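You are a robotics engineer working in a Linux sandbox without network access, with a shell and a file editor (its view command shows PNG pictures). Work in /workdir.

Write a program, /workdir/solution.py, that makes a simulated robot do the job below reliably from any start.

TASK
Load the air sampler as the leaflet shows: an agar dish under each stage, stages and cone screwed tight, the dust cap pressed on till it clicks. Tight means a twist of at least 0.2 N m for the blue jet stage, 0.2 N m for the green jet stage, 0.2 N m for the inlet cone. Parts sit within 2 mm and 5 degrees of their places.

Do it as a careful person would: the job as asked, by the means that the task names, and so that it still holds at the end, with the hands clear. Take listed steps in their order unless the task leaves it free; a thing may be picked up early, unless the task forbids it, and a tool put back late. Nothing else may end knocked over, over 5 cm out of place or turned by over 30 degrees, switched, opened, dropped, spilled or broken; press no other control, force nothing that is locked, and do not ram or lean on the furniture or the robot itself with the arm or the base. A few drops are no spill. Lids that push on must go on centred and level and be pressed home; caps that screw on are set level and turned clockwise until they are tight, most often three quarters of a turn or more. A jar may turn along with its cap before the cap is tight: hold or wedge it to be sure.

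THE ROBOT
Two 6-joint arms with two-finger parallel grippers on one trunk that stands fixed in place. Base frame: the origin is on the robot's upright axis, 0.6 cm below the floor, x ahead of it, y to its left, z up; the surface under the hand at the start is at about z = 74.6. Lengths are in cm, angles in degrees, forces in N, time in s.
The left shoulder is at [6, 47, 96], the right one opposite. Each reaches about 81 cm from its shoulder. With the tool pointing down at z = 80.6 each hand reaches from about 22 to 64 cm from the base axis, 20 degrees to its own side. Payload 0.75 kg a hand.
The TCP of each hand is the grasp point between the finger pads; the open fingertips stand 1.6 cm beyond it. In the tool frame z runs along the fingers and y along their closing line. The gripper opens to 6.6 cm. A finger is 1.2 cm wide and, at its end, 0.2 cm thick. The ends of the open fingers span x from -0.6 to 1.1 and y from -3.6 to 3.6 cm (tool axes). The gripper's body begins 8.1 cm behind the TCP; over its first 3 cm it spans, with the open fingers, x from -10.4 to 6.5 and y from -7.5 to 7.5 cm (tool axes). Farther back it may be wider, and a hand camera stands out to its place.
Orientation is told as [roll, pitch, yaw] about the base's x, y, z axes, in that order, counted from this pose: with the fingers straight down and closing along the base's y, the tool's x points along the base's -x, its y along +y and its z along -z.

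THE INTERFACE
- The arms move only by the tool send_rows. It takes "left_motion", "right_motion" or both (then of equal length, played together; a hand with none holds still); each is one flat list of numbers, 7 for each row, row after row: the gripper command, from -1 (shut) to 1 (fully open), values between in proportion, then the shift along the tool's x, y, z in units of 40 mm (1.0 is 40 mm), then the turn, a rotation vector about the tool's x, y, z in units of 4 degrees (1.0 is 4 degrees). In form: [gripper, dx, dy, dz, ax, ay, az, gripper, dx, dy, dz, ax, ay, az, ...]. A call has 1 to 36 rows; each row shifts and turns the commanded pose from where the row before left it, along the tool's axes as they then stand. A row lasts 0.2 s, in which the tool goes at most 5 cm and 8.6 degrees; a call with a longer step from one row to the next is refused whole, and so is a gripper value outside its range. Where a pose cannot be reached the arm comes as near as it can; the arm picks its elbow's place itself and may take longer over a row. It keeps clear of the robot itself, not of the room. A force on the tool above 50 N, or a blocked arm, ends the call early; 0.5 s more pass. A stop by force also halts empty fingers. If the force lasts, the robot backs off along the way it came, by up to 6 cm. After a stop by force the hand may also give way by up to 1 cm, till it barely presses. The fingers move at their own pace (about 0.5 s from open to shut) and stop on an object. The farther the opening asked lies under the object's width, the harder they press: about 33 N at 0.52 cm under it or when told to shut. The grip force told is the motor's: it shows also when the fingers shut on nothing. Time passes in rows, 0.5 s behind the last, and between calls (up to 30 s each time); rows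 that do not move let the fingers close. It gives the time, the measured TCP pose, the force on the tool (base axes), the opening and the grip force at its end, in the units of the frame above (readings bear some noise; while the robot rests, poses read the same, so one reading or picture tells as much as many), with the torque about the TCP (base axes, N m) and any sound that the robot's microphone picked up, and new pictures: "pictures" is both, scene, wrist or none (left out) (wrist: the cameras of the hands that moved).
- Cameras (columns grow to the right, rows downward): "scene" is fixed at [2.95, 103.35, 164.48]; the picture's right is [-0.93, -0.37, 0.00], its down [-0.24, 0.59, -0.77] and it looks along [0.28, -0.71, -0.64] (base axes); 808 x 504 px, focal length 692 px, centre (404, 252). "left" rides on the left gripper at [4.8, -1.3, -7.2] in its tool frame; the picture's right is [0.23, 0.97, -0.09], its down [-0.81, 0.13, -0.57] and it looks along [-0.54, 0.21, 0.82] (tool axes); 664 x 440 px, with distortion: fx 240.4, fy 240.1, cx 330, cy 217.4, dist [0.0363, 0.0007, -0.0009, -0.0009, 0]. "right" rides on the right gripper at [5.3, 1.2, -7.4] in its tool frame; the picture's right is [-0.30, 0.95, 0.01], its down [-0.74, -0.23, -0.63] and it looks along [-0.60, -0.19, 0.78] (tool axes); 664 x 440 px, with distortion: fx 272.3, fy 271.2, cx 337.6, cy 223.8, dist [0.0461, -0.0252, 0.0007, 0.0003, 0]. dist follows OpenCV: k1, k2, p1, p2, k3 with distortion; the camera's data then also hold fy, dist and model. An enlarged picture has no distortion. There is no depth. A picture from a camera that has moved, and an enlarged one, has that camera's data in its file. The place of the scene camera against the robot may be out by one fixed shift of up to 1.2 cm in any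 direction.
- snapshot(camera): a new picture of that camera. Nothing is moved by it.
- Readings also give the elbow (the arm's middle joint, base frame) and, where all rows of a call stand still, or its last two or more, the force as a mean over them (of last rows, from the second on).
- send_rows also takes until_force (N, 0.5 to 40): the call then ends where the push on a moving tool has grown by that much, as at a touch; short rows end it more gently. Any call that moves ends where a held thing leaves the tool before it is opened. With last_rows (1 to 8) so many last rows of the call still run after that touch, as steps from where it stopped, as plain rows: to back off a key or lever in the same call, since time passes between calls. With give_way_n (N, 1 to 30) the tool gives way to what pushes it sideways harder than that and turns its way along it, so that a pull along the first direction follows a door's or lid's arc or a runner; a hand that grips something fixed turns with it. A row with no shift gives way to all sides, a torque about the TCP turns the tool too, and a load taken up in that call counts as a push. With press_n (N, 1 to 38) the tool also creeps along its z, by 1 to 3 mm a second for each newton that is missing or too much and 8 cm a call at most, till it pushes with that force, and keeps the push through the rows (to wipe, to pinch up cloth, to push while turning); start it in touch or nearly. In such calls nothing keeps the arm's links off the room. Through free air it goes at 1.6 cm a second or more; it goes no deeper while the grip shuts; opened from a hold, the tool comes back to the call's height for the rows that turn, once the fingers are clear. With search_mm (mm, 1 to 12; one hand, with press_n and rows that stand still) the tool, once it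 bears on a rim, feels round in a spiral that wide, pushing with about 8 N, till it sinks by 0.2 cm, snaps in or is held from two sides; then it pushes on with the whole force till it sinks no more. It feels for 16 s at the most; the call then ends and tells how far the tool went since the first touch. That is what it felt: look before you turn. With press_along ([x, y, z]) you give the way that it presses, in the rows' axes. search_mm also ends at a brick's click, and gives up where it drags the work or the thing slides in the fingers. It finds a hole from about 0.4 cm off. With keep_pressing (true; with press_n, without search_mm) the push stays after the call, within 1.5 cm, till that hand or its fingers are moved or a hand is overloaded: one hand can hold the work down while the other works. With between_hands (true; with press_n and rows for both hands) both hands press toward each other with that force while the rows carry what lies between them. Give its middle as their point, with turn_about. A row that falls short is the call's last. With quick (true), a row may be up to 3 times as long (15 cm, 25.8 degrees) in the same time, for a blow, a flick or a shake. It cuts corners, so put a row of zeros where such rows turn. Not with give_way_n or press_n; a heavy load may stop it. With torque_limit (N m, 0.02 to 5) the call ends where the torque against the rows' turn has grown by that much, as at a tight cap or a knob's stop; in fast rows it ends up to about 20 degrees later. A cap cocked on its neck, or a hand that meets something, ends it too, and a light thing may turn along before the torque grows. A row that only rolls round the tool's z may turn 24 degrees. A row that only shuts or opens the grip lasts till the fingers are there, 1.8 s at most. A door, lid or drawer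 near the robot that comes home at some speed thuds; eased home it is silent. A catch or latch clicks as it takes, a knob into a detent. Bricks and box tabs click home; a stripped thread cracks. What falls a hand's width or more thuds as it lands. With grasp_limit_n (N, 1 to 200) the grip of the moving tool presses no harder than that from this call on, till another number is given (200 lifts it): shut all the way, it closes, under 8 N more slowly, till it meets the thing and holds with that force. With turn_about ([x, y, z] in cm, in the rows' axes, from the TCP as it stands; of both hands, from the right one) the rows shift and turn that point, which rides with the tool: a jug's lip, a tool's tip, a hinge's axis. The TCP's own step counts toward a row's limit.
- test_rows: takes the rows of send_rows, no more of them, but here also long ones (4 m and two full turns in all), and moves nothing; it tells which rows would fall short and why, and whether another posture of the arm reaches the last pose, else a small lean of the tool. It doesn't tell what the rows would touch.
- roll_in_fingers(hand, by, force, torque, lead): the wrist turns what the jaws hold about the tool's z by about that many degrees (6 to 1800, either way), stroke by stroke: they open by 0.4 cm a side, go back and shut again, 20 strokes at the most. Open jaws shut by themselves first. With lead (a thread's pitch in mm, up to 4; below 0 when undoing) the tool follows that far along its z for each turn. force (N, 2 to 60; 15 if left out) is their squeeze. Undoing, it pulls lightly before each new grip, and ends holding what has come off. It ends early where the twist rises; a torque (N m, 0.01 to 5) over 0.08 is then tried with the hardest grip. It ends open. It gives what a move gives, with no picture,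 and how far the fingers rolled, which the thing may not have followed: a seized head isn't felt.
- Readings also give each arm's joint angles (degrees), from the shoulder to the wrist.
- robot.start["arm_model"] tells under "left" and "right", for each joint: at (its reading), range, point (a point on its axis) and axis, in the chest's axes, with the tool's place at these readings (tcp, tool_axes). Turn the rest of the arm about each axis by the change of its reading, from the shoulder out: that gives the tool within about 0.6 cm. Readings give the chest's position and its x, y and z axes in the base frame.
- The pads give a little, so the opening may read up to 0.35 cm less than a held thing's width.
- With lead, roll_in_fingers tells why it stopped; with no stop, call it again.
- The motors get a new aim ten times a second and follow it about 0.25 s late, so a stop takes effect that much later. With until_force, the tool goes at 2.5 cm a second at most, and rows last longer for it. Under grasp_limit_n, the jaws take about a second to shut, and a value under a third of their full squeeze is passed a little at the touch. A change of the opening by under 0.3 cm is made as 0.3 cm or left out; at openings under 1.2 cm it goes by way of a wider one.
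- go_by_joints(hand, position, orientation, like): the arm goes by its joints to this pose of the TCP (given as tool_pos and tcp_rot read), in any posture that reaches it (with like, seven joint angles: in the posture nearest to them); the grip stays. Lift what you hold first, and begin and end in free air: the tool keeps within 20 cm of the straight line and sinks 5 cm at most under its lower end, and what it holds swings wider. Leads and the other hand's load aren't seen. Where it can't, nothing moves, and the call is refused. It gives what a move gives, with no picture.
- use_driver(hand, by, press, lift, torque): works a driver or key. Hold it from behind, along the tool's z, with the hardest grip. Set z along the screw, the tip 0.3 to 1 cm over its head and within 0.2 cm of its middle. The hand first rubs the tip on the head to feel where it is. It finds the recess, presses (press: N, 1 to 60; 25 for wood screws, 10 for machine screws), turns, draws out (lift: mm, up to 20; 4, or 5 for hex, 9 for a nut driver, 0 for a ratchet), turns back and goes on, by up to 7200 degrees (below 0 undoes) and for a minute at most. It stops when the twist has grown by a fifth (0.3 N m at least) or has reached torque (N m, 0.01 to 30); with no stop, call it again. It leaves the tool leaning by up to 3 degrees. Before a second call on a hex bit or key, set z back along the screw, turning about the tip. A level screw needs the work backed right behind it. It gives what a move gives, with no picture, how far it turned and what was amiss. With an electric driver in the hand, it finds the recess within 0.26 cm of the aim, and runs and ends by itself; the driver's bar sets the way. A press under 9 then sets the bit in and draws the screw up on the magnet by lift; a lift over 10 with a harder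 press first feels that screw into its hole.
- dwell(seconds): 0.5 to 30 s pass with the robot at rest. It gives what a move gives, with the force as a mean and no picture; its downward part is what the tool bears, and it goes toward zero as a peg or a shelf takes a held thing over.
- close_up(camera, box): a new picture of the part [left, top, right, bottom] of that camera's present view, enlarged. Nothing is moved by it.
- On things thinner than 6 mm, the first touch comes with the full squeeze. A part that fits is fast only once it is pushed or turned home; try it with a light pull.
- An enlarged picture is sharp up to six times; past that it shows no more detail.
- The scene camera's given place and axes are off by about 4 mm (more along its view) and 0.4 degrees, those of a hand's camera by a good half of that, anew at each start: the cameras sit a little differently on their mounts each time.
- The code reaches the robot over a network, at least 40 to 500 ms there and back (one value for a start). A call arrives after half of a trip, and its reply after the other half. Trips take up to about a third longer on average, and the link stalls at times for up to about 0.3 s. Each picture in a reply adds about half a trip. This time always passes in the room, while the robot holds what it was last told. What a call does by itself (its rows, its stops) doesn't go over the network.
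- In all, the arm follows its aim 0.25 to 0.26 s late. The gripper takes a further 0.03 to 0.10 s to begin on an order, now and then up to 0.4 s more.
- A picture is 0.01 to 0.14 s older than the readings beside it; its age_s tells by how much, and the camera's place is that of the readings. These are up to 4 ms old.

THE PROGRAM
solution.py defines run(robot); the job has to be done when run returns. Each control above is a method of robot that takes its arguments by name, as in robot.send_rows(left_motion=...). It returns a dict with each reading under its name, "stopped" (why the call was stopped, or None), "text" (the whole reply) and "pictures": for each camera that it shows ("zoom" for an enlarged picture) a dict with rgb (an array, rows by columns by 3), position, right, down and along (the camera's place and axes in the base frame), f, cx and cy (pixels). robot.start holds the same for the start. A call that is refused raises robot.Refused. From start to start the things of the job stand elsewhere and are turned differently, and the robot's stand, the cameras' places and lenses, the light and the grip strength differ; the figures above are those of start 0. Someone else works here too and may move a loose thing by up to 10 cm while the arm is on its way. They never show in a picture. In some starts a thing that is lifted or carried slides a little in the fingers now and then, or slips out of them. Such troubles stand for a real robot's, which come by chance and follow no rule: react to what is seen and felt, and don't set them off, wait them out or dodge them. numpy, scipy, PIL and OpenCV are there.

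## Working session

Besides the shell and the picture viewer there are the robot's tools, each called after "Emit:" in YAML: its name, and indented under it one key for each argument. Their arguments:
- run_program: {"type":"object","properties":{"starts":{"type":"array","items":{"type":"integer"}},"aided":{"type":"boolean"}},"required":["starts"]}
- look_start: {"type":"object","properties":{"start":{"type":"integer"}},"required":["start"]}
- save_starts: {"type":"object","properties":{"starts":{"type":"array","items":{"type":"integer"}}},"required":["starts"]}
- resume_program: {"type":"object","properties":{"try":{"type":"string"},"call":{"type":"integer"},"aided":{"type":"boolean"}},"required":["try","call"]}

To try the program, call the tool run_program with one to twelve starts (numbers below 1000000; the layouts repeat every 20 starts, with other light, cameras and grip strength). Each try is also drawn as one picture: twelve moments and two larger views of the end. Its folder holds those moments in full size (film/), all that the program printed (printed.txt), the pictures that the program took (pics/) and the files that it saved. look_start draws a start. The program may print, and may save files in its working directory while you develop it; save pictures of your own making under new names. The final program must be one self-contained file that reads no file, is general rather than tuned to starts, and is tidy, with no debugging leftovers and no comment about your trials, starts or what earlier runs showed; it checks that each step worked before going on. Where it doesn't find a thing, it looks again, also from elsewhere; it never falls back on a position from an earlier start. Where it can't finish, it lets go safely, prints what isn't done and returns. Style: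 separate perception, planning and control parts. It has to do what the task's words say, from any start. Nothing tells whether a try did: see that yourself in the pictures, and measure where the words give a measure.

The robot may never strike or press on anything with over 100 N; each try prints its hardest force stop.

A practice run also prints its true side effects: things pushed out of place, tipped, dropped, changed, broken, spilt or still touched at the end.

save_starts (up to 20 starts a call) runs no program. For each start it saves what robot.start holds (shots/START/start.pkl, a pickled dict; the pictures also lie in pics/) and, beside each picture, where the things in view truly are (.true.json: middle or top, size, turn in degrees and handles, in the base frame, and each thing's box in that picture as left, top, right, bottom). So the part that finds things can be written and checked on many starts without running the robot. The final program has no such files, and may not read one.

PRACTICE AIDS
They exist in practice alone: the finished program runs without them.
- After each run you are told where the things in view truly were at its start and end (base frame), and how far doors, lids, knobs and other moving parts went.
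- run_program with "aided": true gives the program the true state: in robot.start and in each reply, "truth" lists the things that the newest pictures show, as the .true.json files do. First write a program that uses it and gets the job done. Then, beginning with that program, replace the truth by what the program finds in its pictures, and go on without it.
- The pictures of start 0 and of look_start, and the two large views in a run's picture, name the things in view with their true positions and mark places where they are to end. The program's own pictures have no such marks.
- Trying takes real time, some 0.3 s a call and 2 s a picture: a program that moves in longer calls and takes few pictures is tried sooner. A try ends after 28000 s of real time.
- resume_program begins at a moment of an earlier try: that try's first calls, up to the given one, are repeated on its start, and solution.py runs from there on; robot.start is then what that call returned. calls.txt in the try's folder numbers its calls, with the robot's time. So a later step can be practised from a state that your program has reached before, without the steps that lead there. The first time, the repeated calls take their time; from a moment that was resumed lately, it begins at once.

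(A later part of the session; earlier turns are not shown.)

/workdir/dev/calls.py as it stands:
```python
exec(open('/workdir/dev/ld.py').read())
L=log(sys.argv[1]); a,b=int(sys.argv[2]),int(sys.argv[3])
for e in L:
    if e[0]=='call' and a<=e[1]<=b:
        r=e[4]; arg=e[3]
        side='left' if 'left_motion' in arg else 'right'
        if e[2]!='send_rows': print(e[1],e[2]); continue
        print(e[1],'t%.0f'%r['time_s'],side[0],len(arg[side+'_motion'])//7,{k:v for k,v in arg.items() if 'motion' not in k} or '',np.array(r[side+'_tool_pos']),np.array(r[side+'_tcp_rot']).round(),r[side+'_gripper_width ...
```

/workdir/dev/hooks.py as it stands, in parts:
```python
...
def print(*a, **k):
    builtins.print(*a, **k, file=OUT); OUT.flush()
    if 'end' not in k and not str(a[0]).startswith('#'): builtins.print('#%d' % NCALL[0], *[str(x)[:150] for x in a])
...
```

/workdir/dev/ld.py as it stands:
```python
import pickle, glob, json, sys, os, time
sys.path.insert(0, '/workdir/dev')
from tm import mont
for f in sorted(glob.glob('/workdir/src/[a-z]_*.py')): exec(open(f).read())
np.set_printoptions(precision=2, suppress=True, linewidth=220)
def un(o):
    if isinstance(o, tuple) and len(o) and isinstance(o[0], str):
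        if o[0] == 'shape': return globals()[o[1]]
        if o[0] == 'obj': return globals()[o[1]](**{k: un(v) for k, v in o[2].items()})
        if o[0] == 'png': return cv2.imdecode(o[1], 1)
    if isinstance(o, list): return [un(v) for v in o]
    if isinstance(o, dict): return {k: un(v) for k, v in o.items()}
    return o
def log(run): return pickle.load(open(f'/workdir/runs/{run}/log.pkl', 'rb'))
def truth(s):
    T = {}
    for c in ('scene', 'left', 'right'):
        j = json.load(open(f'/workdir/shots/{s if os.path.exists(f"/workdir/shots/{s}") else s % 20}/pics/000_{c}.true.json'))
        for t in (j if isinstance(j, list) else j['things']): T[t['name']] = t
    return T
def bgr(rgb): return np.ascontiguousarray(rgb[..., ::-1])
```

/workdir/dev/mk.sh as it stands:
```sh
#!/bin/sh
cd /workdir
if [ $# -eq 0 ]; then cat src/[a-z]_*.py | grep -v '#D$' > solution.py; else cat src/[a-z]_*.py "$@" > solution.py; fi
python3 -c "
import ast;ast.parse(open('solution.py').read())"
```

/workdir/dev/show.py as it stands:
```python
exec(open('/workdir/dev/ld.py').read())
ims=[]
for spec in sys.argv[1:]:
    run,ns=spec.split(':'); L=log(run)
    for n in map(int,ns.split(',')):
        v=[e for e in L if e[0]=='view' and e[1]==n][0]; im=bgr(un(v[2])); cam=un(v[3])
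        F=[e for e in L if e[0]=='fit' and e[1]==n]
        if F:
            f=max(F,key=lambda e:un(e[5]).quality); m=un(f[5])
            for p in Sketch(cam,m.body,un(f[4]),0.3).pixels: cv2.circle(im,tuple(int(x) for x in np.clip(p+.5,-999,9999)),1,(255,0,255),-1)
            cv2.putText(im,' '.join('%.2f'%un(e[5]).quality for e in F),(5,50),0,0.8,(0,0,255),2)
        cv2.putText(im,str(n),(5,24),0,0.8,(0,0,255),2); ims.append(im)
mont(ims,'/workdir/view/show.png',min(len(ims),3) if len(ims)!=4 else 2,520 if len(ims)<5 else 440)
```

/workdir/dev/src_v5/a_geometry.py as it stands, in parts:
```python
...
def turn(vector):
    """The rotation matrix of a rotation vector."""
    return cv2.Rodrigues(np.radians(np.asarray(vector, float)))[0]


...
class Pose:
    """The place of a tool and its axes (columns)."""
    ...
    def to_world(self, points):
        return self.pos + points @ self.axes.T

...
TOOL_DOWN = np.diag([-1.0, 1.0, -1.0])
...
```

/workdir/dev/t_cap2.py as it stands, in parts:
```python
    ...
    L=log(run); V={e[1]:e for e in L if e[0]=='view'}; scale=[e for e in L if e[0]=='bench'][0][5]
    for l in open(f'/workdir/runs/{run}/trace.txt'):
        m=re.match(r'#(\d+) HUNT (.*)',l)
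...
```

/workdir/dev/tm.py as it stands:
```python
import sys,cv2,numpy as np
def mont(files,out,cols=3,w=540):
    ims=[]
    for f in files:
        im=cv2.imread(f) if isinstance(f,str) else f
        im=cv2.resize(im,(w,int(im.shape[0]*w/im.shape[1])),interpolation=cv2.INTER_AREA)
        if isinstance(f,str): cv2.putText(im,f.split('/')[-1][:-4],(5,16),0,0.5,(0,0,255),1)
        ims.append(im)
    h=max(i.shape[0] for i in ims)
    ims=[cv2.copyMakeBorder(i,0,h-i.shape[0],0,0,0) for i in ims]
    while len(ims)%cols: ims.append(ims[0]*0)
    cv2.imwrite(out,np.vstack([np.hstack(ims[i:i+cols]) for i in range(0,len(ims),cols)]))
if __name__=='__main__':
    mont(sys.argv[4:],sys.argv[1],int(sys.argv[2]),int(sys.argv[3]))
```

View /workdir/view/show.png

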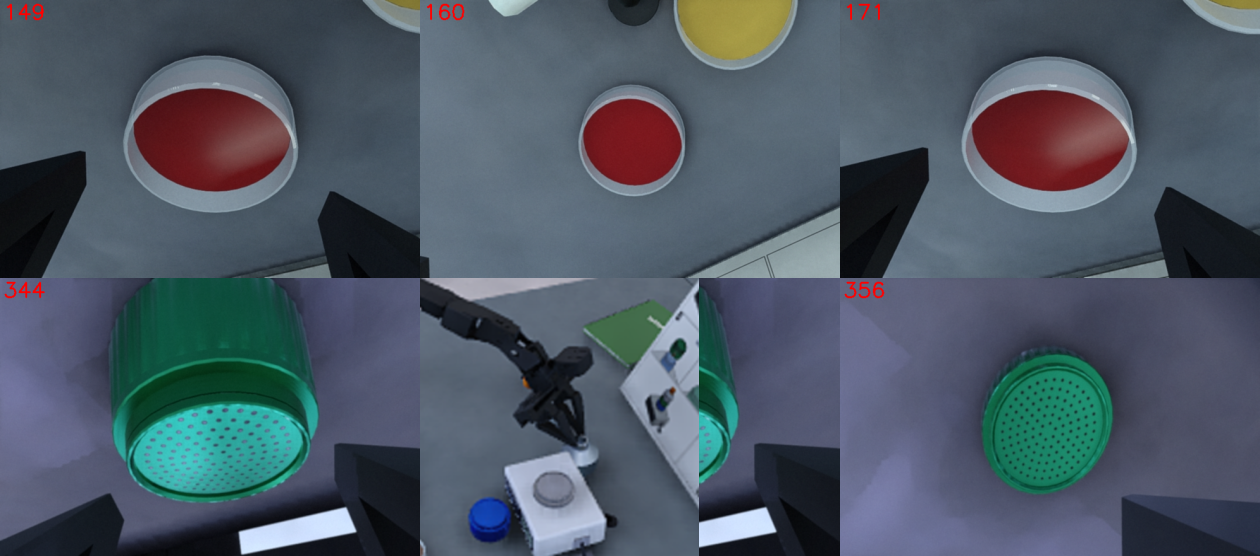

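```bash
cd /workdir && python3 dev/show.py 031_start314:141,142,143,146,149,159; grep -n "class Sampler" -A48 src/a_geometry.py
```

```text
345:class Sampler:
346-    """The clamped housing under the socket; its heading points away from its display."""
347-    socket: Body
348-    heading: float
349-    HEIGHT, HALF_DEPTH, HALF_WIDTH = 6.0, 5.5, 7.5
350-    # the housing, its clamps and their feet, and its lead: the middle and the half size of each
351-    BLOCKS = (((0, 0, -6), (5.5, 7.5, 6)), ((0, 0, -6), (1.4, 9.3, 4.5)), ((0, 0, -6), (1.5, 10.5, 1)),
352-              ((7, -4, -6), (2.8, 1.2, 2.5)))
353-
354-    def to_local(self, points):
355-        return (points - self.socket.foot) @ turn(self.heading * Z) / self.socket.scale
356-
357-    def contains(self, points):
358-        at, half = self.BLOCKS[0]
359-        return (np.abs(self.to_local(points) - at) < half).all(-1)
360-
361-    def distance(self, points):
362-        local = self.to_local(points)
363-        return self.socket.scale * np.min([box_distance(np.abs(local - at) - half) for at, half in self.BLOCKS], 0)
364-
365-    def top_edges(self):
366-        corners = np.array([(1, 1, 0), (1, -1, 0), (-1, -1, 0), (-1, 1, 0)]) * [self.HALF_DEPTH, self.HALF_WIDTH, 0]
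367-        corners = self.socket.foot + self.socket.scale * corners @ turn(self.heading * Z).T
368-        sides = np.roll(corners, 1, axis=0) - corners
369-        points = corners + np.linspace(0.1, 0.9, 12)[:, None, None] * sides
370-        return points.reshape(-1, 3), np.tile(unit(sides), (12, 1))
371-
372-
373-@dataclass(frozen=True)
374-class Leaflet:
375-    """The leaning board, by the middle of its lower edge, the way it faces away from us, and its size."""
376-    foot: np.ndarray
377-    heading: float
378-    scale: float
379-    WIDTH, HEIGHT, LEAN = 40.0, 28.3, 30.0
380-    COLUMNS = np.linspace(-19.4, 19.4, 5)
381-    ROWS = np.array([25.3, 17.05, 8.8, 0.7])
382-
383-    @property
384-    def axes(self):
385-        """Rows: to the right, up the board, and out of its face."""
386-        return (turn(self.heading * Z) @ turn(self.LEAN * Y) @ np.array([-Y, Z, -X]).T).T
387-
388-    def panel(self, number):
389-        """Where a numbered panel shows its new part, across and up the board."""
390-        row, column = divmod(number - 1, 4)
391-        return np.array([self.COLUMNS[column:column + 2].mean(), self.ROWS[row] - 3.9])
392-
393-    def at(self, spots):
```

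View /workdir/view/show.png

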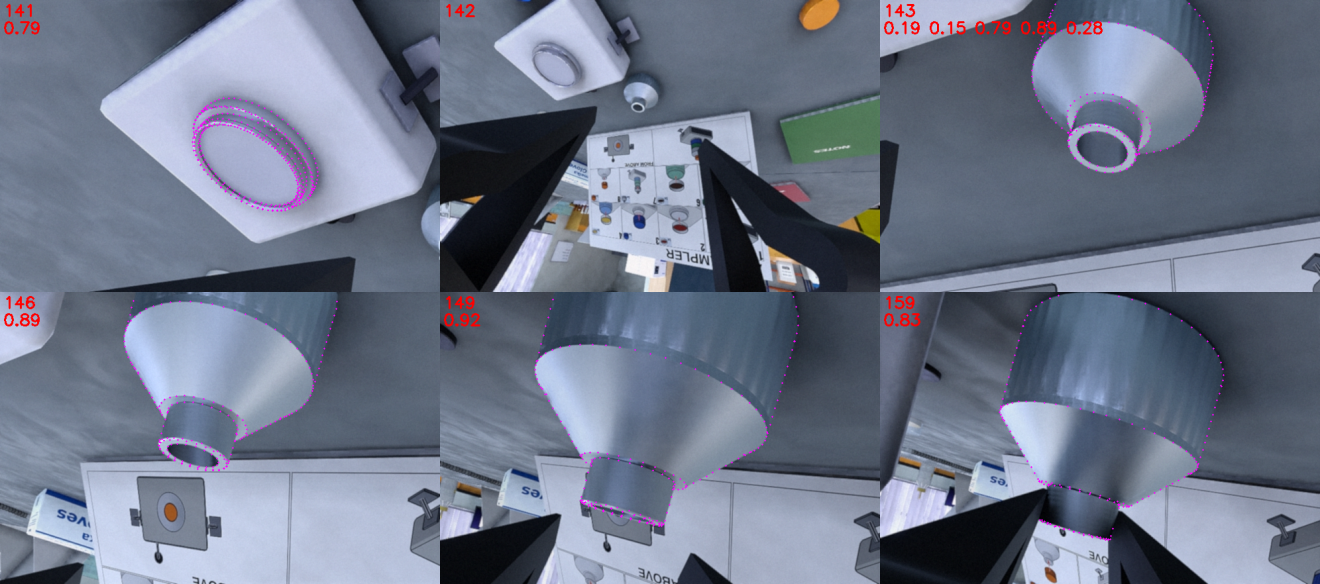

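```bash
cd /workdir && grep -h "RELAY" runs/029_*/trace.txt runs/031_*/trace.txt runs/026_*/trace.txt /dev/null -H | awk '{print}' | sed 's/runs\///; s/\/trace.txt//' | cut -c1-110 | awk '$0 ~ / (48|54|60|66|72|78) /' ; grep -n STOP runs/029_start307/trace.txt | cut -c1-90 | head; python3 dev/calls.py 031_start314 174 183 | cut -c1-150
```

```text
031_start309:#59 RELAY inlet cone right 54 67.96 [33.14 10.57 73.4 ] 0.00 33.47
031_start314:#143 RELAY inlet cone left 60 -48.25 [29.29 14.26 73.78] 0.00 50.05
026_start214:#99 RELAY inlet cone left 54 -37.47 [30.23 10.35 73.7 ] 0.00 29.83
21:#89 send_rows STOP stopped in row 5 (left hand): the force on the tool passed its limit
23:#90 send_rows STOP stopped in row 6 (left hand): the force on the tool passed its limit
25:#91 send_rows STOP stopped in row 5 (left hand): the arm was blocked; the commanded pos
27:#92 send_rows STOP stopped in row 4 (left hand): the force on the tool passed its limit
29:#93 send_rows STOP stopped in row 4 (left hand): the force on the tool passed its limit
31:#94 send_rows STOP stopped in row 4 (left hand): the force on the tool passed its limit
33:#95 send_rows STOP stopped in row 4 (left hand): the force on the tool passed its limit
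35:#96 send_rows STOP stopped in row 5 (left hand): the force on the tool passed its limit
38:#97 send_rows STOP stopped in row 5 (left hand): the force on the tool passed its limit
40:#98 send_rows STOP stopped in row 4 (left hand): the force on the tool passed its limit
174 t375 l 36  [47.22  8.84 83.76] [ 12. -39.  13.] 2.38 32.4 [ 12. -16.  -9.] [-0.18  0.12 -0.04]  
175 t378 l 11  [45.24  8.92 83.47] [ -5. -56.  35.] 2.38 33.0 [ 2. -4. -1.] [0.17 0.11 0.28]  
176 close_up
177 close_up
178 t386 l 31  [45.07  8.89 82.18] [ -5. -31.  34.] 2.38 33.0 [ 4. -7. -8.] [-0.09 -0.07 -0.12]  
179 t387 l 4 {'grasp_limit_n': 200} [45.17  8.74 82.78] [ -6. -31.  34.] 3.78 0.0 [ 2. -3. -5.] [-0.01  0.08  0.06]  
180 t389 l 7  [45.3   8.6  86.13] [ -8. -31.  35.] 3.78 0.1 [-1.  2. -6.] [-0.21 -0.19 -0.19]  
181 t390 l 4 {'grasp_limit_n': 200} [45.39  8.6  86.64] [ -8. -31.  35.] 5.08 0.0 [  8. -12.  -3.] [0.18 0.21 0.18]  
182 t392 l 7  [45.48  8.55 89.88] [-10. -31.  36.] 5.08 0.0 [-1.  2. -7.] [-0.22 -0.23 -0.17]  
183 t399 l 30  [ 33.99  56.27 103.53] [-5. -1. 20.] 5.08 0.0 [9. 3. 2.] [ 0.2  -0.23  0.06]  
```

```bash
cd /workdir && grep RELAY runs/029_start307/trace.txt runs/031_start307/trace.txt runs/031_start327/trace.txt; python3 dev/calls.py 029_start307 83 104 | cut -c1-120; python3 - <<'E'
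exec(open('/workdir/dev/ld.py').read())
def pose(r,s='left'): return Pose(np.array(r[s+'_tool_pos']),Rotation.from_euler('xyz',r[s+'_tcp_rot'],degrees=True).as_matrix()@TOOL_DOWN)
for run,ns in (('031_start314',[158,*range(160,172)]),('029_start307',range(89,99))):
    L=log(run); C={e[1]:e for e in L if e[0]=='call'}
    P=[pose(C[n][4]) for n in ns]
    A=np.vstack([np.c_[p.axes,-np.eye(3)] for p in P]); b=-np.concatenate([p.pos for p in P])
    A=np.vstack([A,[0,.02,0,0,0,0]]); b=np.r_[b,0]
    x=np.linalg.lstsq(A,b,rcond=None)[0]; print(run,x,(A@x-b).std())
    for e in L:
        if e[0]=='bench': print(un(e[2]).socket.foot,un(e[2]).heading,un(e[3]).foot,un(e[3]).heading)
E
```

```text
runs/029_start307/trace.txt:#77 RELAY inlet cone left 36 -37.85 [37.12  9.02 74.  ] 0.00 10.16
runs/031_start307/trace.txt:#78 RELAY inlet cone left 36 -37.90 [35.69  6.42 73.89] 0.00 8.52
runs/031_start327/trace.txt:#75 RELAY inlet cone left 36 -37.84 [36.97  8.79 73.95] 0.00 12.73
83 close_up
84 t156 l 4  [61.68  3.39 81.64] [ -2. -37. -36.] 3.7 0.1 [-20.  15.   2.] [-0.07 -0.23  0.01]  
85 t159 l 8  [61.57  3.5  80.29] [ -2. -36. -36.] 3.7 0.0 [-9.  7.  3.] [ 0.12 -0.02  0.01]  
86 t161 l 8 {'grasp_limit_n': 200} [61.58  3.47 80.41] [ -2. -36. -36.] 2.31 32.6 [-18.  13.  -0.] [-0.13 -0.29  0.  ]  
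87 t163 l 8  [61.43  3.68 81.56] [ -2. -35. -36.] 2.31 32.9 [ 6. -6. -8.] [-0.14 -0.28  0.  ]  
88 close_up
89 t165 l 36  [60.51  4.33 80.68] [ -2. -32. -36.] 2.31 32.7 [ 1. -1. -1.] [0.01 0.1  0.02] stopped in row 5 (left hand)
90 t167 l 28  [60.07  5.02 82.2 ] [ -2. -28. -37.] 2.28 32.9 [-2.  1. -1.] [0.16 0.33 0.02] stopped in row 6 (left hand)
91 t169 l 26  [59.39  5.8  83.13] [ -2. -25. -37.] 2.28 32.8 [-12.   9.  -3.] [ 0.16  0.21 -0.03] stopped in row 5 (left
92 t170 l 26  [59.06  6.1  83.01] [ -1. -23. -38.] 2.28 32.8 [-14.  11.  -1.] [ 0.23  0.22 -0.04] stopped in row 4 (left
93 t172 l 26  [58.72  6.83 82.83] [ -1. -21. -37.] 2.28 33.0 [ 8. -6.  0.] [ 0.22  0.27 -0.05] stopped in row 4 (left ha
94 t174 l 26  [58.58  7.44 83.23] [ -1. -20. -37.] 2.28 33.2 [-17.  13.  -1.] [0.24 0.22 0.02] stopped in row 4 (left ha
95 t175 l 26  [58.41  7.94 83.06] [ -1. -19. -37.] 2.28 32.9 [10. -7.  1.] [0.24 0.25 0.01] stopped in row 4 (left hand)
96 t177 l 25  [57.79  8.85 84.  ] [ -1. -16. -37.] 2.28 33.1 [ 6. -4.  0.] [ 0.13  0.32 -0.02] stopped in row 5 (left ha
97 t179 l 24  [57.15  9.91 84.57] [ -1. -12. -37.] 2.28 33.2 [-2.  3. -2.] [ 0.14  0.34 -0.01] stopped in row 5 (left ha
98 t180 l 36  [56.61 10.37 85.29] [ -0. -11. -36.] 2.28 32.4 [-16.  12.  -2.] [0.24 0.26 0.03] stopped in row 4 (left ha
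99 t189 l 36  [36.23  8.07 83.07] [ -3. -34.  32.] 2.28 32.3 [ 2. -4.  1.] [0.22 0.09 0.21]  
100 t190 l 2  [36.23  8.07 83.07] [ -3. -34.  32.] 2.28 32.7 [ 2. -4.  1.] [0.24 0.14 0.18]  
101 close_up
102 close_up
103 t193 l 11  [36.25  7.86 81.69] [ -3. -34.  32.] 2.28 33.1 [-1.  2.  2.] [0.23 0.04 0.18]  
104 t195 l 4 {'grasp_limit_n': 200} [36.54  7.85 81.87] [ -4. -35.  33.] 3.7 0.0 [ 0.  0. -4.] [0.09 0.07 0.12]  
031_start314 [-10.48  -3.39  -8.22  60.93  -0.37  93.9 ] 0.09407737645210229
[52.78 -8.46 79.9 ] 3.1827143025427986 [77.05 -5.81 73.9 ] 1.814065209292597
029_start307 [-15.53 -12.02 -14.25  59.03  -7.71 102.14] 0.5068700941913081
[50.61 10.89 79.95] 1.0894414745299876 [75.54  8.8  74.59] -9.597600855132466
```

```bash
cd /workdir && cat > dev/space.py <<'E'
exec(open('/workdir/dev/ld.py').read())
import glob,os
def pose(r,s): return Pose(np.array(r[s+'_tool_pos']),Rotation.from_euler('xyz',r[s+'_tcp_rot'],degrees=True).as_matrix()@TOOL_DOWN)
B=np.array([(-10.4,y,-8.1) for y in (-3.5,0,3.5)])
for d in sorted(sum((glob.glob(f'/workdir/runs/{p}_*') for p in sys.argv[1:]),[])):
    if not os.path.exists(d+'/log.pkl'): continue
    L=log(d.split('/')[-1]); bs=[e for e in L if e[0]=='bench']
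    if not bs: continue
    lf=un(bs[0][3]); best=[]
    for e in L:
        if e[0]=='call' and e[2]=='send_rows':
            s='left' if 'left_motion' in e[3] else 'right'
            w=pose(e[4],s).to_world(B); p=(w-lf.foot)@turn(lf.heading*Z)
            depth=p[:,0]+p[:,2]*np.tan(np.radians(30)); ok=(abs(p[:,1])<19)&(p[:,2]<25)
            if ok.any(): k=np.argmax(np.where(ok,depth,-99)); best.append((depth[k],e[1],p[k].round(1),w[k].round(1),bool(e[4]['stopped'])))
    b=max(best,key=lambda t:t[0])
    if b[0]>-3: print(d.split('/')[-1],lf.foot.round(1),round(lf.heading),'depth %.1f'%b[0],*b[1:])
E
python3 dev/space.py 024 025 026 029 031
```

```text
024_start200 [65.9 12.3 73.6] -5 depth 11.0 532 [-3.3 -8.5 24.7] [61.8  4.1 98.3] False
024_start201 [74.2  1.5 73.4] -3 depth -2.4 36 [-13.3  18.7  19. ] [61.8 20.9 92.4] False
024_start202 [70.9  5.2 73. ] 1 depth 7.0 541 [ -7.1 -18.7  24.5] [ 64.1 -13.6  97.4] False
024_start203 [ 69.1 -11.3  73.8] -4 depth 11.4 463 [-0.1 -5.8 19.9] [ 68.6 -17.1  93.7] False
024_start205 [67.  13.8 73.9] 5 depth 7.2 72 [-4.4 -9.  20. ] [63.5  4.5 93.8] False
024_start213 [78.1 -5.6 72.8] 8 depth -1.4 335 [-14.3 -15.1  22.3] [ 66.  -22.6  95.1] False
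024_start214 [79.4 -2.7 73.8] 5 depth -0.9 118 [-13.4   0.7  21.7] [65.9 -3.1 95.5] False
024_start215 [70.8 -4.9 75.3] 1 depth 10.8 117 [ 0.3 17.7 18.2] [70.6 12.7 93.5] False
024_start216 [70.5  4.7 73.5] -11 depth 3.6 323 [ -9.5 -15.3  22.8] [58.3 -8.7 96.3] False
024_start217 [ 67.1 -14.9  74.3] -1 depth 10.1 274 [-1.9 -3.1 20.6] [ 65.2 -18.   95. ] False
024_start218 [72.4  3.7 73.1] -15 depth 7.9 574 [ -5.7 -17.4  23.6] [ 62.5 -11.6  96.7] False
024_start219 [ 72.6 -13.4  72.9] -3 depth 4.4 48 [-9.3 11.7 23.7] [63.8 -1.3 96.6] False
025_start200 [66.2 12.2 73.4] -5 depth -1.1 114 [-12.5 -17.2  19.7] [52.3 -3.9 93.1] False
025_start201 [73.5  1.3 73.7] -2 depth 4.4 187 [ -8.5 -13.3  22.5] [ 64.5 -11.7  96.2] False
025_start202 [68.6  2.7 74.4] 8 depth 7.2 242 [ -5.6 -18.7  22.3] [ 65.8 -16.7  96.7] False
025_start219 [ 71.7 -13.2  73.5] -2 depth 0.6 65 [-10.7  -1.9  19.4] [ 61.  -14.7  93. ] False
026_start201 [73.9  1.6 74. ] -2 depth 4.0 527 [ -9.7 -13.4  23.8] [ 63.6 -11.4  97.8] False
026_start213 [68.9 -7.9 74. ] 2 depth 9.6 339 [ -1.9 -18.1  19.8] [ 67.7 -26.1  93.8] False
026_start214 [79.3 -2.8 74.4] 5 depth 4.8 102 [-9.6 16.9 25. ] [68.3 13.2 99.4] False
026_start217 [ 66.4 -14.5  74. ] -1 depth 12.6 291 [ 1.  -5.4 20. ] [ 67.3 -20.   94. ] False
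029_start300 [66.3 12.1 73.4] -5 depth 9.5 486 [-4.3 -8.1 23.8] [61.3  4.4 97.2] False
029_start301 [73.5  1.7 73.6] -3 depth 4.4 573 [ -9.5 -15.5  23.9] [ 63.2 -13.3  97.5] False
029_start302 [69.   3.7 73.1] -2 depth 8.5 537 [ -5.4 -17.8  24.2] [ 63.  -13.9  97.4] False
029_start303 [67.3 -9.7 74.3] -6 depth 11.9 479 [ 1.2 -7.8 18.5] [ 67.8 -17.6  92.9] False
029_start304 [ 64.7 -17.5  74.2] -7 depth 7.9 589 [-4.5 -4.8 21.5] [ 59.7 -21.7  95.7] False
029_start305 [68.  12.9 72.9] 6 depth 9.7 147 [-1.9 -5.5 20. ] [66.6  7.2 92.9] False
029_start306 [71.1 15.2 74.9] 3 depth 4.3 293 [-5.9 18.  17.6] [64.3 32.9 92.5] False
029_start307 [75.5  8.8 74.6] -10 depth 5.8 81 [-7.9 -5.9 23.6] [66.8  4.3 98.2] False
029_start308 [73.5 13.8 73.3] -13 depth 6.7 546 [-6.6 -8.8 23. ] [65.1  6.7 96.2] False
029_start309 [76.4 -7.4 73.5] 14 depth 6.7 513 [ -5.3 -18.9  20.7] [ 75.7 -27.   94.2] False
029_start310 [71.9 -2.4 75.5] -20 depth 7.8 92 [ -4.4 -17.5  21.1] [ 61.9 -17.4  96.6] False
031_start305 [67.5 13.8 73.9] 5 depth 9.6 92 [-1.3 -6.6 18.9] [66.7  7.1 92.8] False
031_start307 [75.1  9.4 74.7] -11 depth 6.2 82 [-7.2 -6.6 23.1] [66.7  4.4 97.9] False
031_start309 [76.7 -6.7 73.2] 12 depth 6.0 637 [ -5.7 -16.5  20.2] [ 74.6 -24.   93.4] False
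031_start312 [73.9 -7.2 72.9] -17 depth 9.0 478 [ -5.3 -12.6  24.8] [ 65.1 -17.7  97.6] True
031_start313 [75.6 -6.6 74.2] 11 depth 0.5 316 [-11.4 -14.3  20.6] [ 67.  -22.8  94.8] False
031_start314 [77.1 -5.8 73.9] 2 depth 3.7 147 [-10.   10.8  23.6] [66.8  4.7 97.5] False
031_start315 [73.7 -5.1 73.9] 1 depth 5.3 123 [-6.8 12.1 21. ] [66.6  6.9 94.9] False
031_start316 [70.9  3.9 73.3] -9 depth 1.9 286 [-11.2 -15.1  22.6] [57.5 -9.4 95.9] False
031_start317 [ 65.  -14.7  75.1] -1 depth 12.6 279 [ 2.3 -5.1 17.8] [ 67.2 -19.8  92.9] False
031_start318 [70.9  3.6 73.8] -12 depth 8.5 592 [ -4.9 -16.7  23.3] [ 62.5 -11.7  97.1] False
031_start319 [ 73.  -12.9  72.7] -3 depth 4.2 62 [-7.4 -6.2 20. ] [ 65.3 -18.6  92.8] False
031_start327 [76.2  8.4 74. ] -9 depth 4.9 79 [-8.6 -5.6 23.4] [66.8  4.3 97.3] False
```

```bash
cd /workdir && sed -n 157,162p runs/031_start314/calls.txt | cut -c1-100; cat > solution.py <<'E'
import numpy as np
from scipy.spatial.transform import Rotation
def run(robot):
    r=robot.start
    D=np.diag([-1.,1,-1])
    def show(tag,r): print(tag,round(r['time_s'],1),r['left_tool_pos'],r['left_tcp_rot'][1],r['left_joint angles'],r['left_wrist_force'],r['left_ft_torque'],(r.get('stopped') or '')[:60])
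    show('s',r)
    R=Rotation.from_euler('xyz',[-6,-62,-43],degrees=True).as_matrix()@D
    def mv(d,n):
        v=R.T@np.array(d)/4/n
        return robot.send_rows(left_motion=[-1,*v,0,0,0]*n)
    r=robot.dwell(seconds=3); show('dwell',r)
    for k in range(8):
        r=mv([0,0,0.6],3); show('up',r)
        if r['stopped']: print(r['text'][:600]); break
    robot.snapshot(camera='scene'); robot.snapshot(camera='left')
E
```

```text
157 335.7 s send_rows
158 337.9 s send_rows
159 338.0 s close_up
160 340.4 s send_rows
161 342.5 s send_rows
162 344.4 s send_rows
```

Emit:
resume_program:
  try: "031_start314"
  call: 159

```text
start 314: the program ran to its end; ended at 351 s after 10 calls; force stops 0; side effects: air inlet is still touched; picture: runs/032_start314/film.png
truly, at the start (base frame, cm): red agar dish middle [45.3, 24.3, 74.5], turned 96.0 degrees; yellow agar dish middle [66.5, -32.9, 74.5], turned -4.0 degrees; brown agar dish middle [47.6, 17.4, 74.5], turned -98.0 degrees; blue jet stage middle [43.2, -7.3, 75.6], turned 79.0 degrees; green jet stage middle [31.6, -22.0, 75.6], turned 161.0 degrees; inlet cone middle [64.8, -1.7, 76.6], turned -143.0 degrees; orange dust cap middle [60.5, 23.7, 74.7], turned -102.0 degrees
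truly, at the end (base frame, cm): red agar dish middle [30.0, 3.3, 74.5], turned 60.0 degrees; yellow agar dish middle [66.5, -32.9, 74.5], turned -4.0 degrees; brown agar dish middle [29.9, -9.0, 74.5], turned 137.0 degrees; blue jet stage middle [43.2, -7.3, 75.6], turned 79.0 degrees; green jet stage middle [31.6, -22.0, 75.6], turned 161.0 degrees; inlet cone middle [64.0, -1.1, 76.8], turned -144.0 degrees; orange dust cap middle [60.5, 23.7, 74.7], turned -102.0 degrees; leaflet middle [86.2, -5.2, 87.6], turned -90.0 degrees; air count book middle [88.2, 32.3, 74.5], turned -76.0 degrees
s 338.0 [64.21, 0.33, 80.28] -58.9 [35.4, 68.1, 0.0, 43.7, 52.2, 16.0, -55.0] [19.3, -10.9, -20.9] [-0.11, -0.18, 0.25] 
dwell 341.6 [64.21, 0.34, 80.28] -58.9 [35.4, 68.1, 0.0, 43.7, 52.1, 16.0, -55.0] [19.7, -11.2, -19.9] [-0.1, -0.22, 0.26] 
up 342.9 [64.14, 0.39, 80.31] -58.3 [35.4, 67.9, 0.0, 43.7, 49.9, 16.5, -52.7] [8.2, -4.9, -16.2] [-0.14, -0.24, 0.21] 
up 344.1 [64.09, 0.44, 80.3] -57.8 [35.4, 67.7, 0.0, 43.8, 48.4, 16.9, -51.1] [10.0, -5.9, -17.8] [-0.1, -0.23, 0.2] 
up 345.2 [64.04, 0.48, 80.28] -57.3 [35.4, 67.7, 0.0, 43.6, 46.6, 17.4, -49.4] [13.1, -7.3, -20.0] [-0.1, -0.28, 0.2] 
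up 346.4 [63.99, 0.48, 80.32] -56.8 [35.4, 67.6, 0.0, 43.3, 44.9, 18.0, -47.5] [12.7, -5.4, -20.3] [-0.14, -0.26, 0.18] 
up 347.6 [63.96, 0.5, 80.31] -56.6 [35.4, 67.6, 0.0, 43.3, 44.0, 18.2, -46.7] [19.0, -10.6, -23.4] [-0.16, -0.37, 0.25] 
up 348.9 [63.89, 0.49, 80.38] -55.9 [35.4, 67.6, 0.0, 42.8, 41.7, 19.1, -44.1] [19.8, -11.6, -25.0] [-0.03, -0.22, 0.23] 
up 350.5 [63.86, 0.47, 80.45] -55.6 [35.4, 67.6, 0.0, 42.4, 40.4, 19.6, -43.1] [7.3, -3.9, -2.9] [0.13, 0.07, -0.09] stopped in row 3 (left hand): the arm was blocked; the comma
time_s: 350.5
left_tool_pos: [63.86, 0.47, 80.45]
left_tcp_rot: [-6.5, -55.6, -42.9]
left_wrist_force: [7.3, -3.9, -2.9]
left_ft_torque: [0.13, 0.07, -0.09]
left_gripper_width: 2.42
left_grasp_force: 32.3
left_joint angles: [35.4, 67.6, 0.0, 42.4, 40.4, 19.6, -43.1]
left_elbow: [30.41, 29.59, 101.92]
right_tool_pos: [33.78, -57.83, 103.38]
right_tcp_rot: [-2.0, -0.6, -16.5]
right_wrist_force: [1.6, -0.4, 2.1]
right_ft_torque: [0.08, 0.26, 0.01]
right_gripper_width: 6.6
right_grasp_force: 0.1
right_joint angles: [-20.0, -11.7, 0.0, 107.9, -2.0, 83.1, -3.3]
right_elbow: [5.79, -46.9, 126.59]
lef
```

```bash
cd /workdir && cat > solution.py <<'E'
import numpy as np
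from scipy.spatial.transform import Rotation
def run(robot):
    r=robot.start
    D=np.diag([-1.,1,-1])
    def show(tag,r): print(tag,r['left_tool_pos'],r['left_tcp_rot'][1],r['left_joint angles'][1:6],r['left_wrist_force'],r['left_gripper_width'],(r.get('stopped') or '')[:60])
    R=Rotation.from_euler('xyz',[-6,-62,-43],degrees=True).as_matrix()@D
    def mv(d,n,g):
        v=R.T@np.array(d)/4/n
        return robot.send_rows(left_motion=[g,*v,0,0,0]*n)
    show('open',mv([0,0,0],6,0.3))
    for k in range(6):
        r=mv([0,0,0.8],3,0.3); show('up',r)
        if r['stopped']: break
E
```

```text
(no output)
```

Emit:
resume_program:
  try: "031_start314"
  call: 159

```text
start 314: the program ran to its end; ended at 348 s after 7 calls; force stops 0; side effects: none; picture: runs/033_start314/film.png
truly, at the start (base frame, cm): red agar dish middle [45.3, 24.3, 74.5], turned 96.0 degrees; yellow agar dish middle [66.5, -32.9, 74.5], turned -4.0 degrees; brown agar dish middle [47.6, 17.4, 74.5], turned -98.0 degrees; blue jet stage middle [43.2, -7.3, 75.6], turned 79.0 degrees; green jet stage middle [31.6, -22.0, 75.6], turned 161.0 degrees; inlet cone middle [64.8, -1.7, 76.6], turned -143.0 degrees; orange dust cap middle [60.5, 23.7, 74.7], turned -102.0 degrees
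truly, at the end (base frame, cm): red agar dish middle [30.0, 3.3, 74.5], turned 60.0 degrees; yellow agar dish middle [66.5, -32.9, 74.5], turned -4.0 degrees; brown agar dish middle [29.9, -9.0, 74.5], turned 137.0 degrees; blue jet stage middle [43.2, -7.3, 75.6], turned 79.0 degrees; green jet stage middle [31.6, -22.0, 75.6], turned 161.0 degrees; inlet cone middle [64.3, -1.4, 76.6], turned -143.0 degrees; orange dust cap middle [60.5, 23.7, 74.7], turned -102.0 degrees; leaflet middle [86.2, -5.2, 87.6], turned -90.0 degrees; air count book middle [88.2, 32.3, 74.5], turned -76.0 degrees
open [64.57, 0.11, 82.59] -60.4 [66.2, 0.0, 43.7, 51.3, 16.2] [5.7, -4.3, -7.2] 4.32 
up [64.55, 0.14, 82.77] -59.8 [66.0, 0.0, 43.6, 48.5, 16.8] [-2.2, -0.3, -6.2] 4.32 
up [64.54, 0.13, 83.51] -59.7 [65.2, 0.0, 43.6, 46.5, 17.4] [-0.3, 0.8, -6.5] 4.32 
up [64.65, 0.04, 84.43] -59.9 [64.6, 0.0, 42.9, 44.2, 18.2] [7.7, -4.4, -7.8] 4.32 
up [64.69, 0.1, 85.03] -59.7 [64.0, 0.0, 42.9, 42.6, 18.7] [-1.0, 0.3, -5.2] 4.32 
up [64.77, 0.0, 85.9] -59.7 [63.6, 0.0, 42.1, 40.1, 19.7] [-2.1, 1.1, -6.5] 4.32 
up [64.8, -0.05, 86.69] -59.7 [63.0, 0.0, 41.6, 38.4, 20.5] [0.9, -0.1, -7.5] 4.32
```

```bash
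cd /workdir && sh dev/mk.sh dev/hooks.py; cat > dev/weak.py <<'E'
exec(open('/workdir/dev/ld.py').read())
import glob,os
s=lambda a: np.sin(np.radians(a))
rows=[]
for d in sorted(sum((glob.glob(f'/workdir/runs/{p}_*') for p in sys.argv[1:]),[])):
    if not os.path.exists(d+'/log.pkl'): continue
    L=log(d.split('/')[-1]); last=None
    for e in L:
        if e[0]=='call' and e[2]=='send_rows': last=e
        if e[0]=='lag':
            _,n,sense,q,aim,sen,lag=e; sd='left' if 'left_motion' in last[3] else 'right'; r=last[4]
            w,g=r[sd+'_gripper_width'],r[sd+'_grasp_force']
            kind='none' if g<3 else 'cone' if w<2.7 and g>20 else 'cap' if w<3.5 else 'stage' if g>12 else 'dish'
            rad=np.hypot(r[sd+'_tool_pos'][0]-6,abs(r[sd+'_tool_pos'][1]-(47 if sd=='left' else -47)))
            wr=30.585*s(q[1]+11.2)+30*s(q[1]+q[2])
            tau=1.63*s(q[1]+5)+5.1*s(q[1]+11)+4.17*s(q[1]+q[2])+1.05*(rad-wr)/20
            rows.append((d[-12:],n,kind,sen[1],tau,rad,(q-aim)[1],r[sd+'_wrist_force'][2]))
pickle.dump(rows,open('/workdir/dev/weak.pkl','wb'))
for kind in ('none','dish','stage','cone','cap'):
    for sn in (-1,1):
        out=[]
        for lo,hi in ((0,7),(7,9),(9,10),(10,10.4),(10.4,10.8),(10.8,12)):
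            v=np.array([r[6] for r in rows if r[2]==kind and r[3]==sn and lo<=r[4]<hi])
            out.append('%3d %.2f %.2f'%(len(v),np.median(v),v.max()) if len(v) else '      -      ')
        print('%-5s %2d'%(kind,sn),' | '.join(out))
for r in rows:
    if r[3]<0 and (r[6]>3.5 or r[2] in('cone','stage') and r[4]>10.75): print(*[round(float(x),2) if not isinstance(x,str) else x for x in r])
E
python3 dev/weak.py 024 026 029 031
```

```text
none  -1 313 1.44 2.88 | 531 2.10 3.80 | 715 2.64 3.90 | 475 2.85 3.68 | 135 2.99 4.87 |  80 2.81 3.72
none   1 455 0.27 2.06 | 1075 0.25 1.65 | 1489 0.37 2.19 | 1154 0.44 1.51 | 353 0.49 2.13 | 173 0.41 1.23
dish  -1  29 1.89 2.61 | 128 2.37 3.11 |  88 2.72 3.27 |  32 3.07 3.88 |  46 2.85 4.73 |  20 2.99 3.86
dish   1  13 -0.25 0.43 | 143 0.22 1.33 | 112 0.28 1.05 |  50 0.28 0.88 |  26 0.45 0.74 |  10 0.63 0.79
stage -1  13 1.88 2.53 |  74 2.56 3.25 |  63 2.96 3.47 |  44 3.06 3.86 |  16 3.28 3.94 |   9 3.44 3.73
stage  1  15 -0.06 0.83 | 121 0.32 1.19 |  99 0.46 0.78 |  39 0.53 0.84 |   5 0.99 1.13 |       -      
cone  -1   7 2.24 3.00 |  40 2.65 3.31 |  41 2.86 3.68 |  12 3.61 4.00 |   1 3.89 3.89 |   8 3.85 4.44
cone   1  19 0.34 1.18 |  69 0.38 1.14 |  55 0.45 0.83 |   5 0.76 1.07 |       -       |       -      
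cap   -1   7 1.96 2.20 |  44 2.46 2.89 |  54 2.71 3.10 |  29 2.30 3.35 |  11 3.25 3.82 |       -      
cap    1   9 -0.04 0.21 |  62 0.25 0.79 |  50 0.29 0.80 |  22 0.25 0.69 |  10 -0.27 0.95 |       -      
024_start200 326.0 stage -1.0 10.76 66.68 3.2 -7.3
024_start200 464.0 dish -1.0 10.19 54.55 3.88 -6.4
024_start202 82.0 stage -1.0 11.04 69.95 3.44 -7.5
024_start202 151.0 stage -1.0 10.26 63.75 3.86 -8.3
024_start202 207.0 none -1.0 10.38 62.12 3.54 -3.9
024_start202 227.0 none -1.0 10.39 62.25 3.5 -5.0
024_start202 637.0 none -1.0 10.21 62.2 3.52 -2.9
024_start202 692.0 none -1.0 10.19 62.16 3.52 -4.0
024_start202 748.0 none -1.0 10.2 62.24 3.62 -4.3
024_start203 126.0 stage -1.0 11.0 68.32 2.94 -8.9
024_start205 243.0 none -1.0 10.57 58.88 3.54 -6.4
024_start205 246.0 none -1.0 10.69 60.38 4.87 -6.7
024_start205 257.0 none -1.0 10.73 60.79 4.69 -6.3
024_start205 259.0 none -1.0 10.72 60.83 4.63 -6.0
024_start205 260.0 none -1.0 10.69 60.76 3.75 -5.5
024_start205 262.0 none -1.0 10.71 60.73 4.33 -5.5
024_start205 263.0 none -1.0 10.69 60.69 4.07 -5.7
024_start205 268.0 none -1.0 10.7 60.62 3.76 -4.4
024_start205 271.0 dish -1.0 10.71 60.64 4.73 -6.9
024_start205 580.0 none -1.0 8.5 50.47 3.57 -1.9
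024_start205 582.0 none -1.0 8.5 50.48 3.64 1.8
024_start205 583.0 none -1.0 8.49 50.4 3.71 0.7
024_start205 584.0 none -1.0 8.49 50.35 3.79 -1.1
024_start205 586.0 none -1.0 8.46 50.22 3.52 -0.1
024_start205 633.0 none -1.0 8.47 50.27 3.65 2.2
024_start205 678.0 none -1.0 8.48 50.35 3.8 1.3
024_start213 409.0 none -1.0 10.19 59.49 3.58 -5.5
024_start213 487.0 none -1.0 10.18 59.56 3.62 -4.4
024_start215 117.0 stage -1.0 10.91 69.1 2.56 -7.6
024_start215 502.0 none -1.0 9.76 56.8 3.9 -3.7
024_start215 503.0 none -1.0 9.74 56.83 3.73 5.3
024_start215 520.0 none -1.0 9.73 56.56 3.54 4.2
024_start215 521.0 none -1.0 9.71 56.49 3.53 2.8
024_start215 552.0 none -1.0 9.72 56.5 3.67 3.5
024_start215 616.0 none -1.0 9.73 56.63 3.65 1.1
024_start215 617.0 none -1.0 9.71 56.47 3.51 -1.7
024_start215 631.0 none -1.0 9.72 56.52 3.68 1.0
024_start217 428.0 dish -1.0 10.79 63.63 4.02 -6.0
024_start219 61.0 stage -1.0 11.08 71.69 2.92 -8.9
026_start201 100.0 stage -1.0 10.1 64.49 3.52 -7.8
026_start201 536.0 cone -1.0 9.63 60.99 3.68 -10.3
026_start201 542.0 cone -1.0 10.26 65.15 3.74 -0.9
026_start201 543.0 cone -1.0 10.25 65.16 3.82 -0.2
026_start201 544.0 cone -1.0 10.24 65.15 3.85 0.4
026_start201 545.0 cone -1.0 10.25 65.15 4.0 -3.7
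026_start201 546.0 cone -1.0 10.23 65.15 3.83 -0.1
026_start201 755.0 none -1.0 10.06 61.48 3.54 -6.1
026_start214 117.0 cone -1.0 11.39 74.68 3.08 -8.8
029_start300 335.0 stage -1.0 10.76 66.63 3.1 -7.2
029_start300 496.0 cone -1.0 10.35 63.54 3.68 -10.3
029_start301 353.0 stage -1.0 10.21 65.0 3.54 -8.0
029_start302 141.0 stage -1.0 11.03 69.96 3.32 -6.6
029_start302 237.0 none -1.0 10.43 62.33 3.52 -3.9
029_start303 105.0 stage -1.0 10.98 68.49 3.72 -8.4
029_start305 176.0 dish -1.0 10.89 65.45 3.86 -7.3
029_start306 379.0 none -1.0 9.01 51.89 3.5 -0.7
029_start306 481.0 cone -1.0 10.85 68.73 3.66 -8.7
029_start306 690.0 none -1.0 8.95 51.8 3.59 1.8
029_start306 738.0 none -1.0 8.92 51.74 3.58 3.3
029_start307 87.0 cone -1.0 11.12 70.35 4.06 -8.4
029_start308 371.0 stage -1.0 10.81 67.91 3.5 -5.7
029_start308 557.0 cone -1.0 10.64 65.72 3.89 -9.9
029_start308 618.0 none -1.0 9.56 54.86 3.59 -2.7
029_start308 623.0 none -1.0 9.55 54.86 3.54 -0.6
029_start308 648.0 none -1.0 9.55 54.86 3.66 3.4
029_start308 650.0 none -1.0 9.54 54.83 3.57 0.3
029_start309 75.0 cone -1.0 11.08 71.16 3.72 -7.9
029_start309 207.0 none -1.0 10.28 59.29 3.63 -7.3
029_start309 302.0 none -1.0 10.27 59.25 3.56 -5.4
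029_start311 660.0 none -1.0 10.39 63.43 3.62 1.0
029_start311 671.0 none -1.0 10.36 63.35 3.53 -3.5
029_start311 704.0 none -1.0 10.37 63.29 3.66 -0.8
029_start311 707.0 none -1.0 10.37 63.38 3.68 -0.1
029_start311 708.0 none -1.0 10.35 63.27 3.6 -0.3
031_start305 335.0 stage -1.0 10.64 65.71 3.77 -7.4
031_start307 90.0 cone -1.0 11.12 70.49 3.99 -9.1
031_start307 209.0 none -1.0 10.18 57.47 3.66 -6.9
031_start307 251.0 none -1.0 10.17 57.59 3.5 -1.1
031_start307 334.0 stage -1.0 10.79 67.17 3.66 -8.8
031_start307 760.0 cap -1.0 10.79 63.62 3.82 -6.2
031_start309 75.0 cone -1.0 11.14 71.07 3.54 -11.0
031_start309 647.0 dish -1.0 10.86 68.79 3.53 -8.9
031_start309 686.0 cone -1.0 10.23 64.19 3.53 -8.7
031_start314 158.0 cone -1.0 11.32 74.61 4.44 -20.7
031_start315 129.0 stage -1.0 10.86 69.46 3.5 -8.5
031_start315 402.0 none -1.0 9.88 56.52 3.69 1.2
031_start315 407.0 none -1.0 9.87 56.28 3.71 -3.3
031_start315 428.0 none -1.0 9.85 56.29 3.57 2.0
031_start315 437.0 none -1.0 9.85 56.34 3.63 1.3
031_start319 107.0 stage -1.0 11.22 71.67 3.73 -7.4
031_start319 516.0 none -1.0 9.41 54.43 3.52 2.4
031_start327 89.0 cone -1.0 11.14 70.65 4.0 -8.4
031_start327 331.0 none -1.0 10.8 67.06 3.53 -6.7
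031_start327 332.0 none -1.0 10.82 67.26 3.72 -5.2
031_start327 334.0 stage -1.0 10.79 67.29 3.94 -8.1
031_start327 767.0 cap -1.0 10.7 63.12 3.53 -6.6
```

```bash
cd /workdir && cat > solution.py <<'E'
import numpy as np
from scipy.spatial.transform import Rotation
def run(robot):
    D=np.diag([-1.,1,-1])
    def show(tag,r): print(tag,r['left_tool_pos'],r['left_tcp_rot'][1],r['left_joint angles'][1:6],np.round(r['left_wrist_force']),r['left_grasp_force'],(r.get('stopped') or '')[:60])
    R=[Rotation.from_euler('xyz',[-6,-62,-43],degrees=True).as_matrix()@D]
    def mv(d,n,tilt=0,**k):
        v=R[0].T@np.array(d)/4/n
        R[0]=R[0]@Rotation.from_rotvec([0,tilt,0],degrees=True).as_matrix()
        return robot.send_rows(left_motion=[-1,*v,0,tilt/4/n,0]*n,**k)
    show('soft',mv([0,0,0],8,grasp_limit_n=14))
    for k in range(6):
        r=mv([-1.3,1.5,0],4,tilt=2); show('in',r)
        if r['stopped']: break
    for k in range(3):
        r=mv([0,0,1.5],3); show('up',r)
    for k in range(3):
        r=mv([0,0,-1.7],3); show('down',r)
E
```

```text
(no output)
```

Emit:
resume_program:
  try: "031_start314"
  call: 159

```text
start 314: the program ran to its end; ended at 356 s after 13 calls; force stops 0; side effects: air inlet is still touched; picture: runs/034_start314/film.png
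truly, at the start (base frame, cm): red agar dish middle [45.3, 24.3, 74.5], turned 96.0 degrees; yellow agar dish middle [66.5, -32.9, 74.5], turned -4.0 degrees; brown agar dish middle [47.6, 17.4, 74.5], turned -98.0 degrees; blue jet stage middle [43.2, -7.3, 75.6], turned 79.0 degrees; green jet stage middle [31.6, -22.0, 75.6], turned 161.0 degrees; inlet cone middle [64.8, -1.7, 76.6], turned -143.0 degrees; orange dust cap middle [60.5, 23.7, 74.7], turned -102.0 degrees
truly, at the end (base frame, cm): red agar dish middle [30.0, 3.3, 74.5], turned 60.0 degrees; yellow agar dish middle [66.5, -32.9, 74.5], turned -4.0 degrees; brown agar dish middle [29.9, -9.0, 74.5], turned 137.0 degrees; blue jet stage middle [43.2, -7.3, 75.6], turned 79.0 degrees; green jet stage middle [31.6, -22.0, 75.6], turned 161.0 degrees; inlet cone middle [57.2, 7.3, 81.2], turned -145.0 degrees; leaflet middle [86.2, -5.2, 87.6], turned -90.0 degrees; air count book middle [88.2, 32.3, 74.5], turned -76.0 degrees
soft [64.18, 0.36, 80.24] -58.7 [68.0, 0.0, 43.7, 51.3, 16.2] [ 17.  -9. -20.] 13.9 
in [62.73, 1.53, 80.31] -56.6 [63.2, 0.0, 52.5, 57.5, 15.8] [ 22. -12. -18.] 13.6 
in [61.5, 3.03, 80.34] -54.6 [58.9, 0.0, 60.0, 61.6, 15.2] [ 19. -11. -20.] 14.1 
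in [60.54, 4.37, 82.05] -53.8 [53.7, 0.0, 66.6, 63.5, 15.1] [ 13.  -8. -12.] 13.8 
in [59.21, 5.8, 82.18] -52.0 [50.1, 0.0, 72.7, 65.3, 14.9] [ 12.  -9. -13.] 13.5 
in [58.06, 7.38, 82.37] -50.4 [46.8, 0.0, 78.0, 66.5, 15.0] [ 12.  -7. -13.] 13.8 
in [56.85, 8.92, 82.62] -48.3 [43.6, 0.0, 82.7, 64.3, 15.4] [ 11.  -8. -13.] 13.9 
up [56.88, 8.96, 84.22] -48.4 [41.7, 0.0, 82.8, 59.0, 16.1] [ 12.  -7. -11.] 13.7 
up [56.69, 9.06, 85.25] -47.8 [40.3, 0.0, 82.8, 53.5, 17.2] [  3.  -3. -10.] 13.8 
up [56.56, 9.16, 86.63] -47.6 [38.7, 0.0, 82.8, 49.0, 18.4] [ -1.  -1. -10.] 13.5 
down [56.85, 8.89, 87.06] -49.4 [38.7, 0.0, 82.8, 53.9, 17.6] [ 1. -0. -2.] 14.0 
down [57.15, 8.7, 86.55] -50.6 [39.6, 0.0, 82.8, 59.9, 16.3] [2. 0. 1.] 13.3 
down [57.18, 8.64, 84.92] -50.7 [41.5, 0.0, 82.9, 66.3, 15.5] [ 2. -0.  2.] 14.1
```

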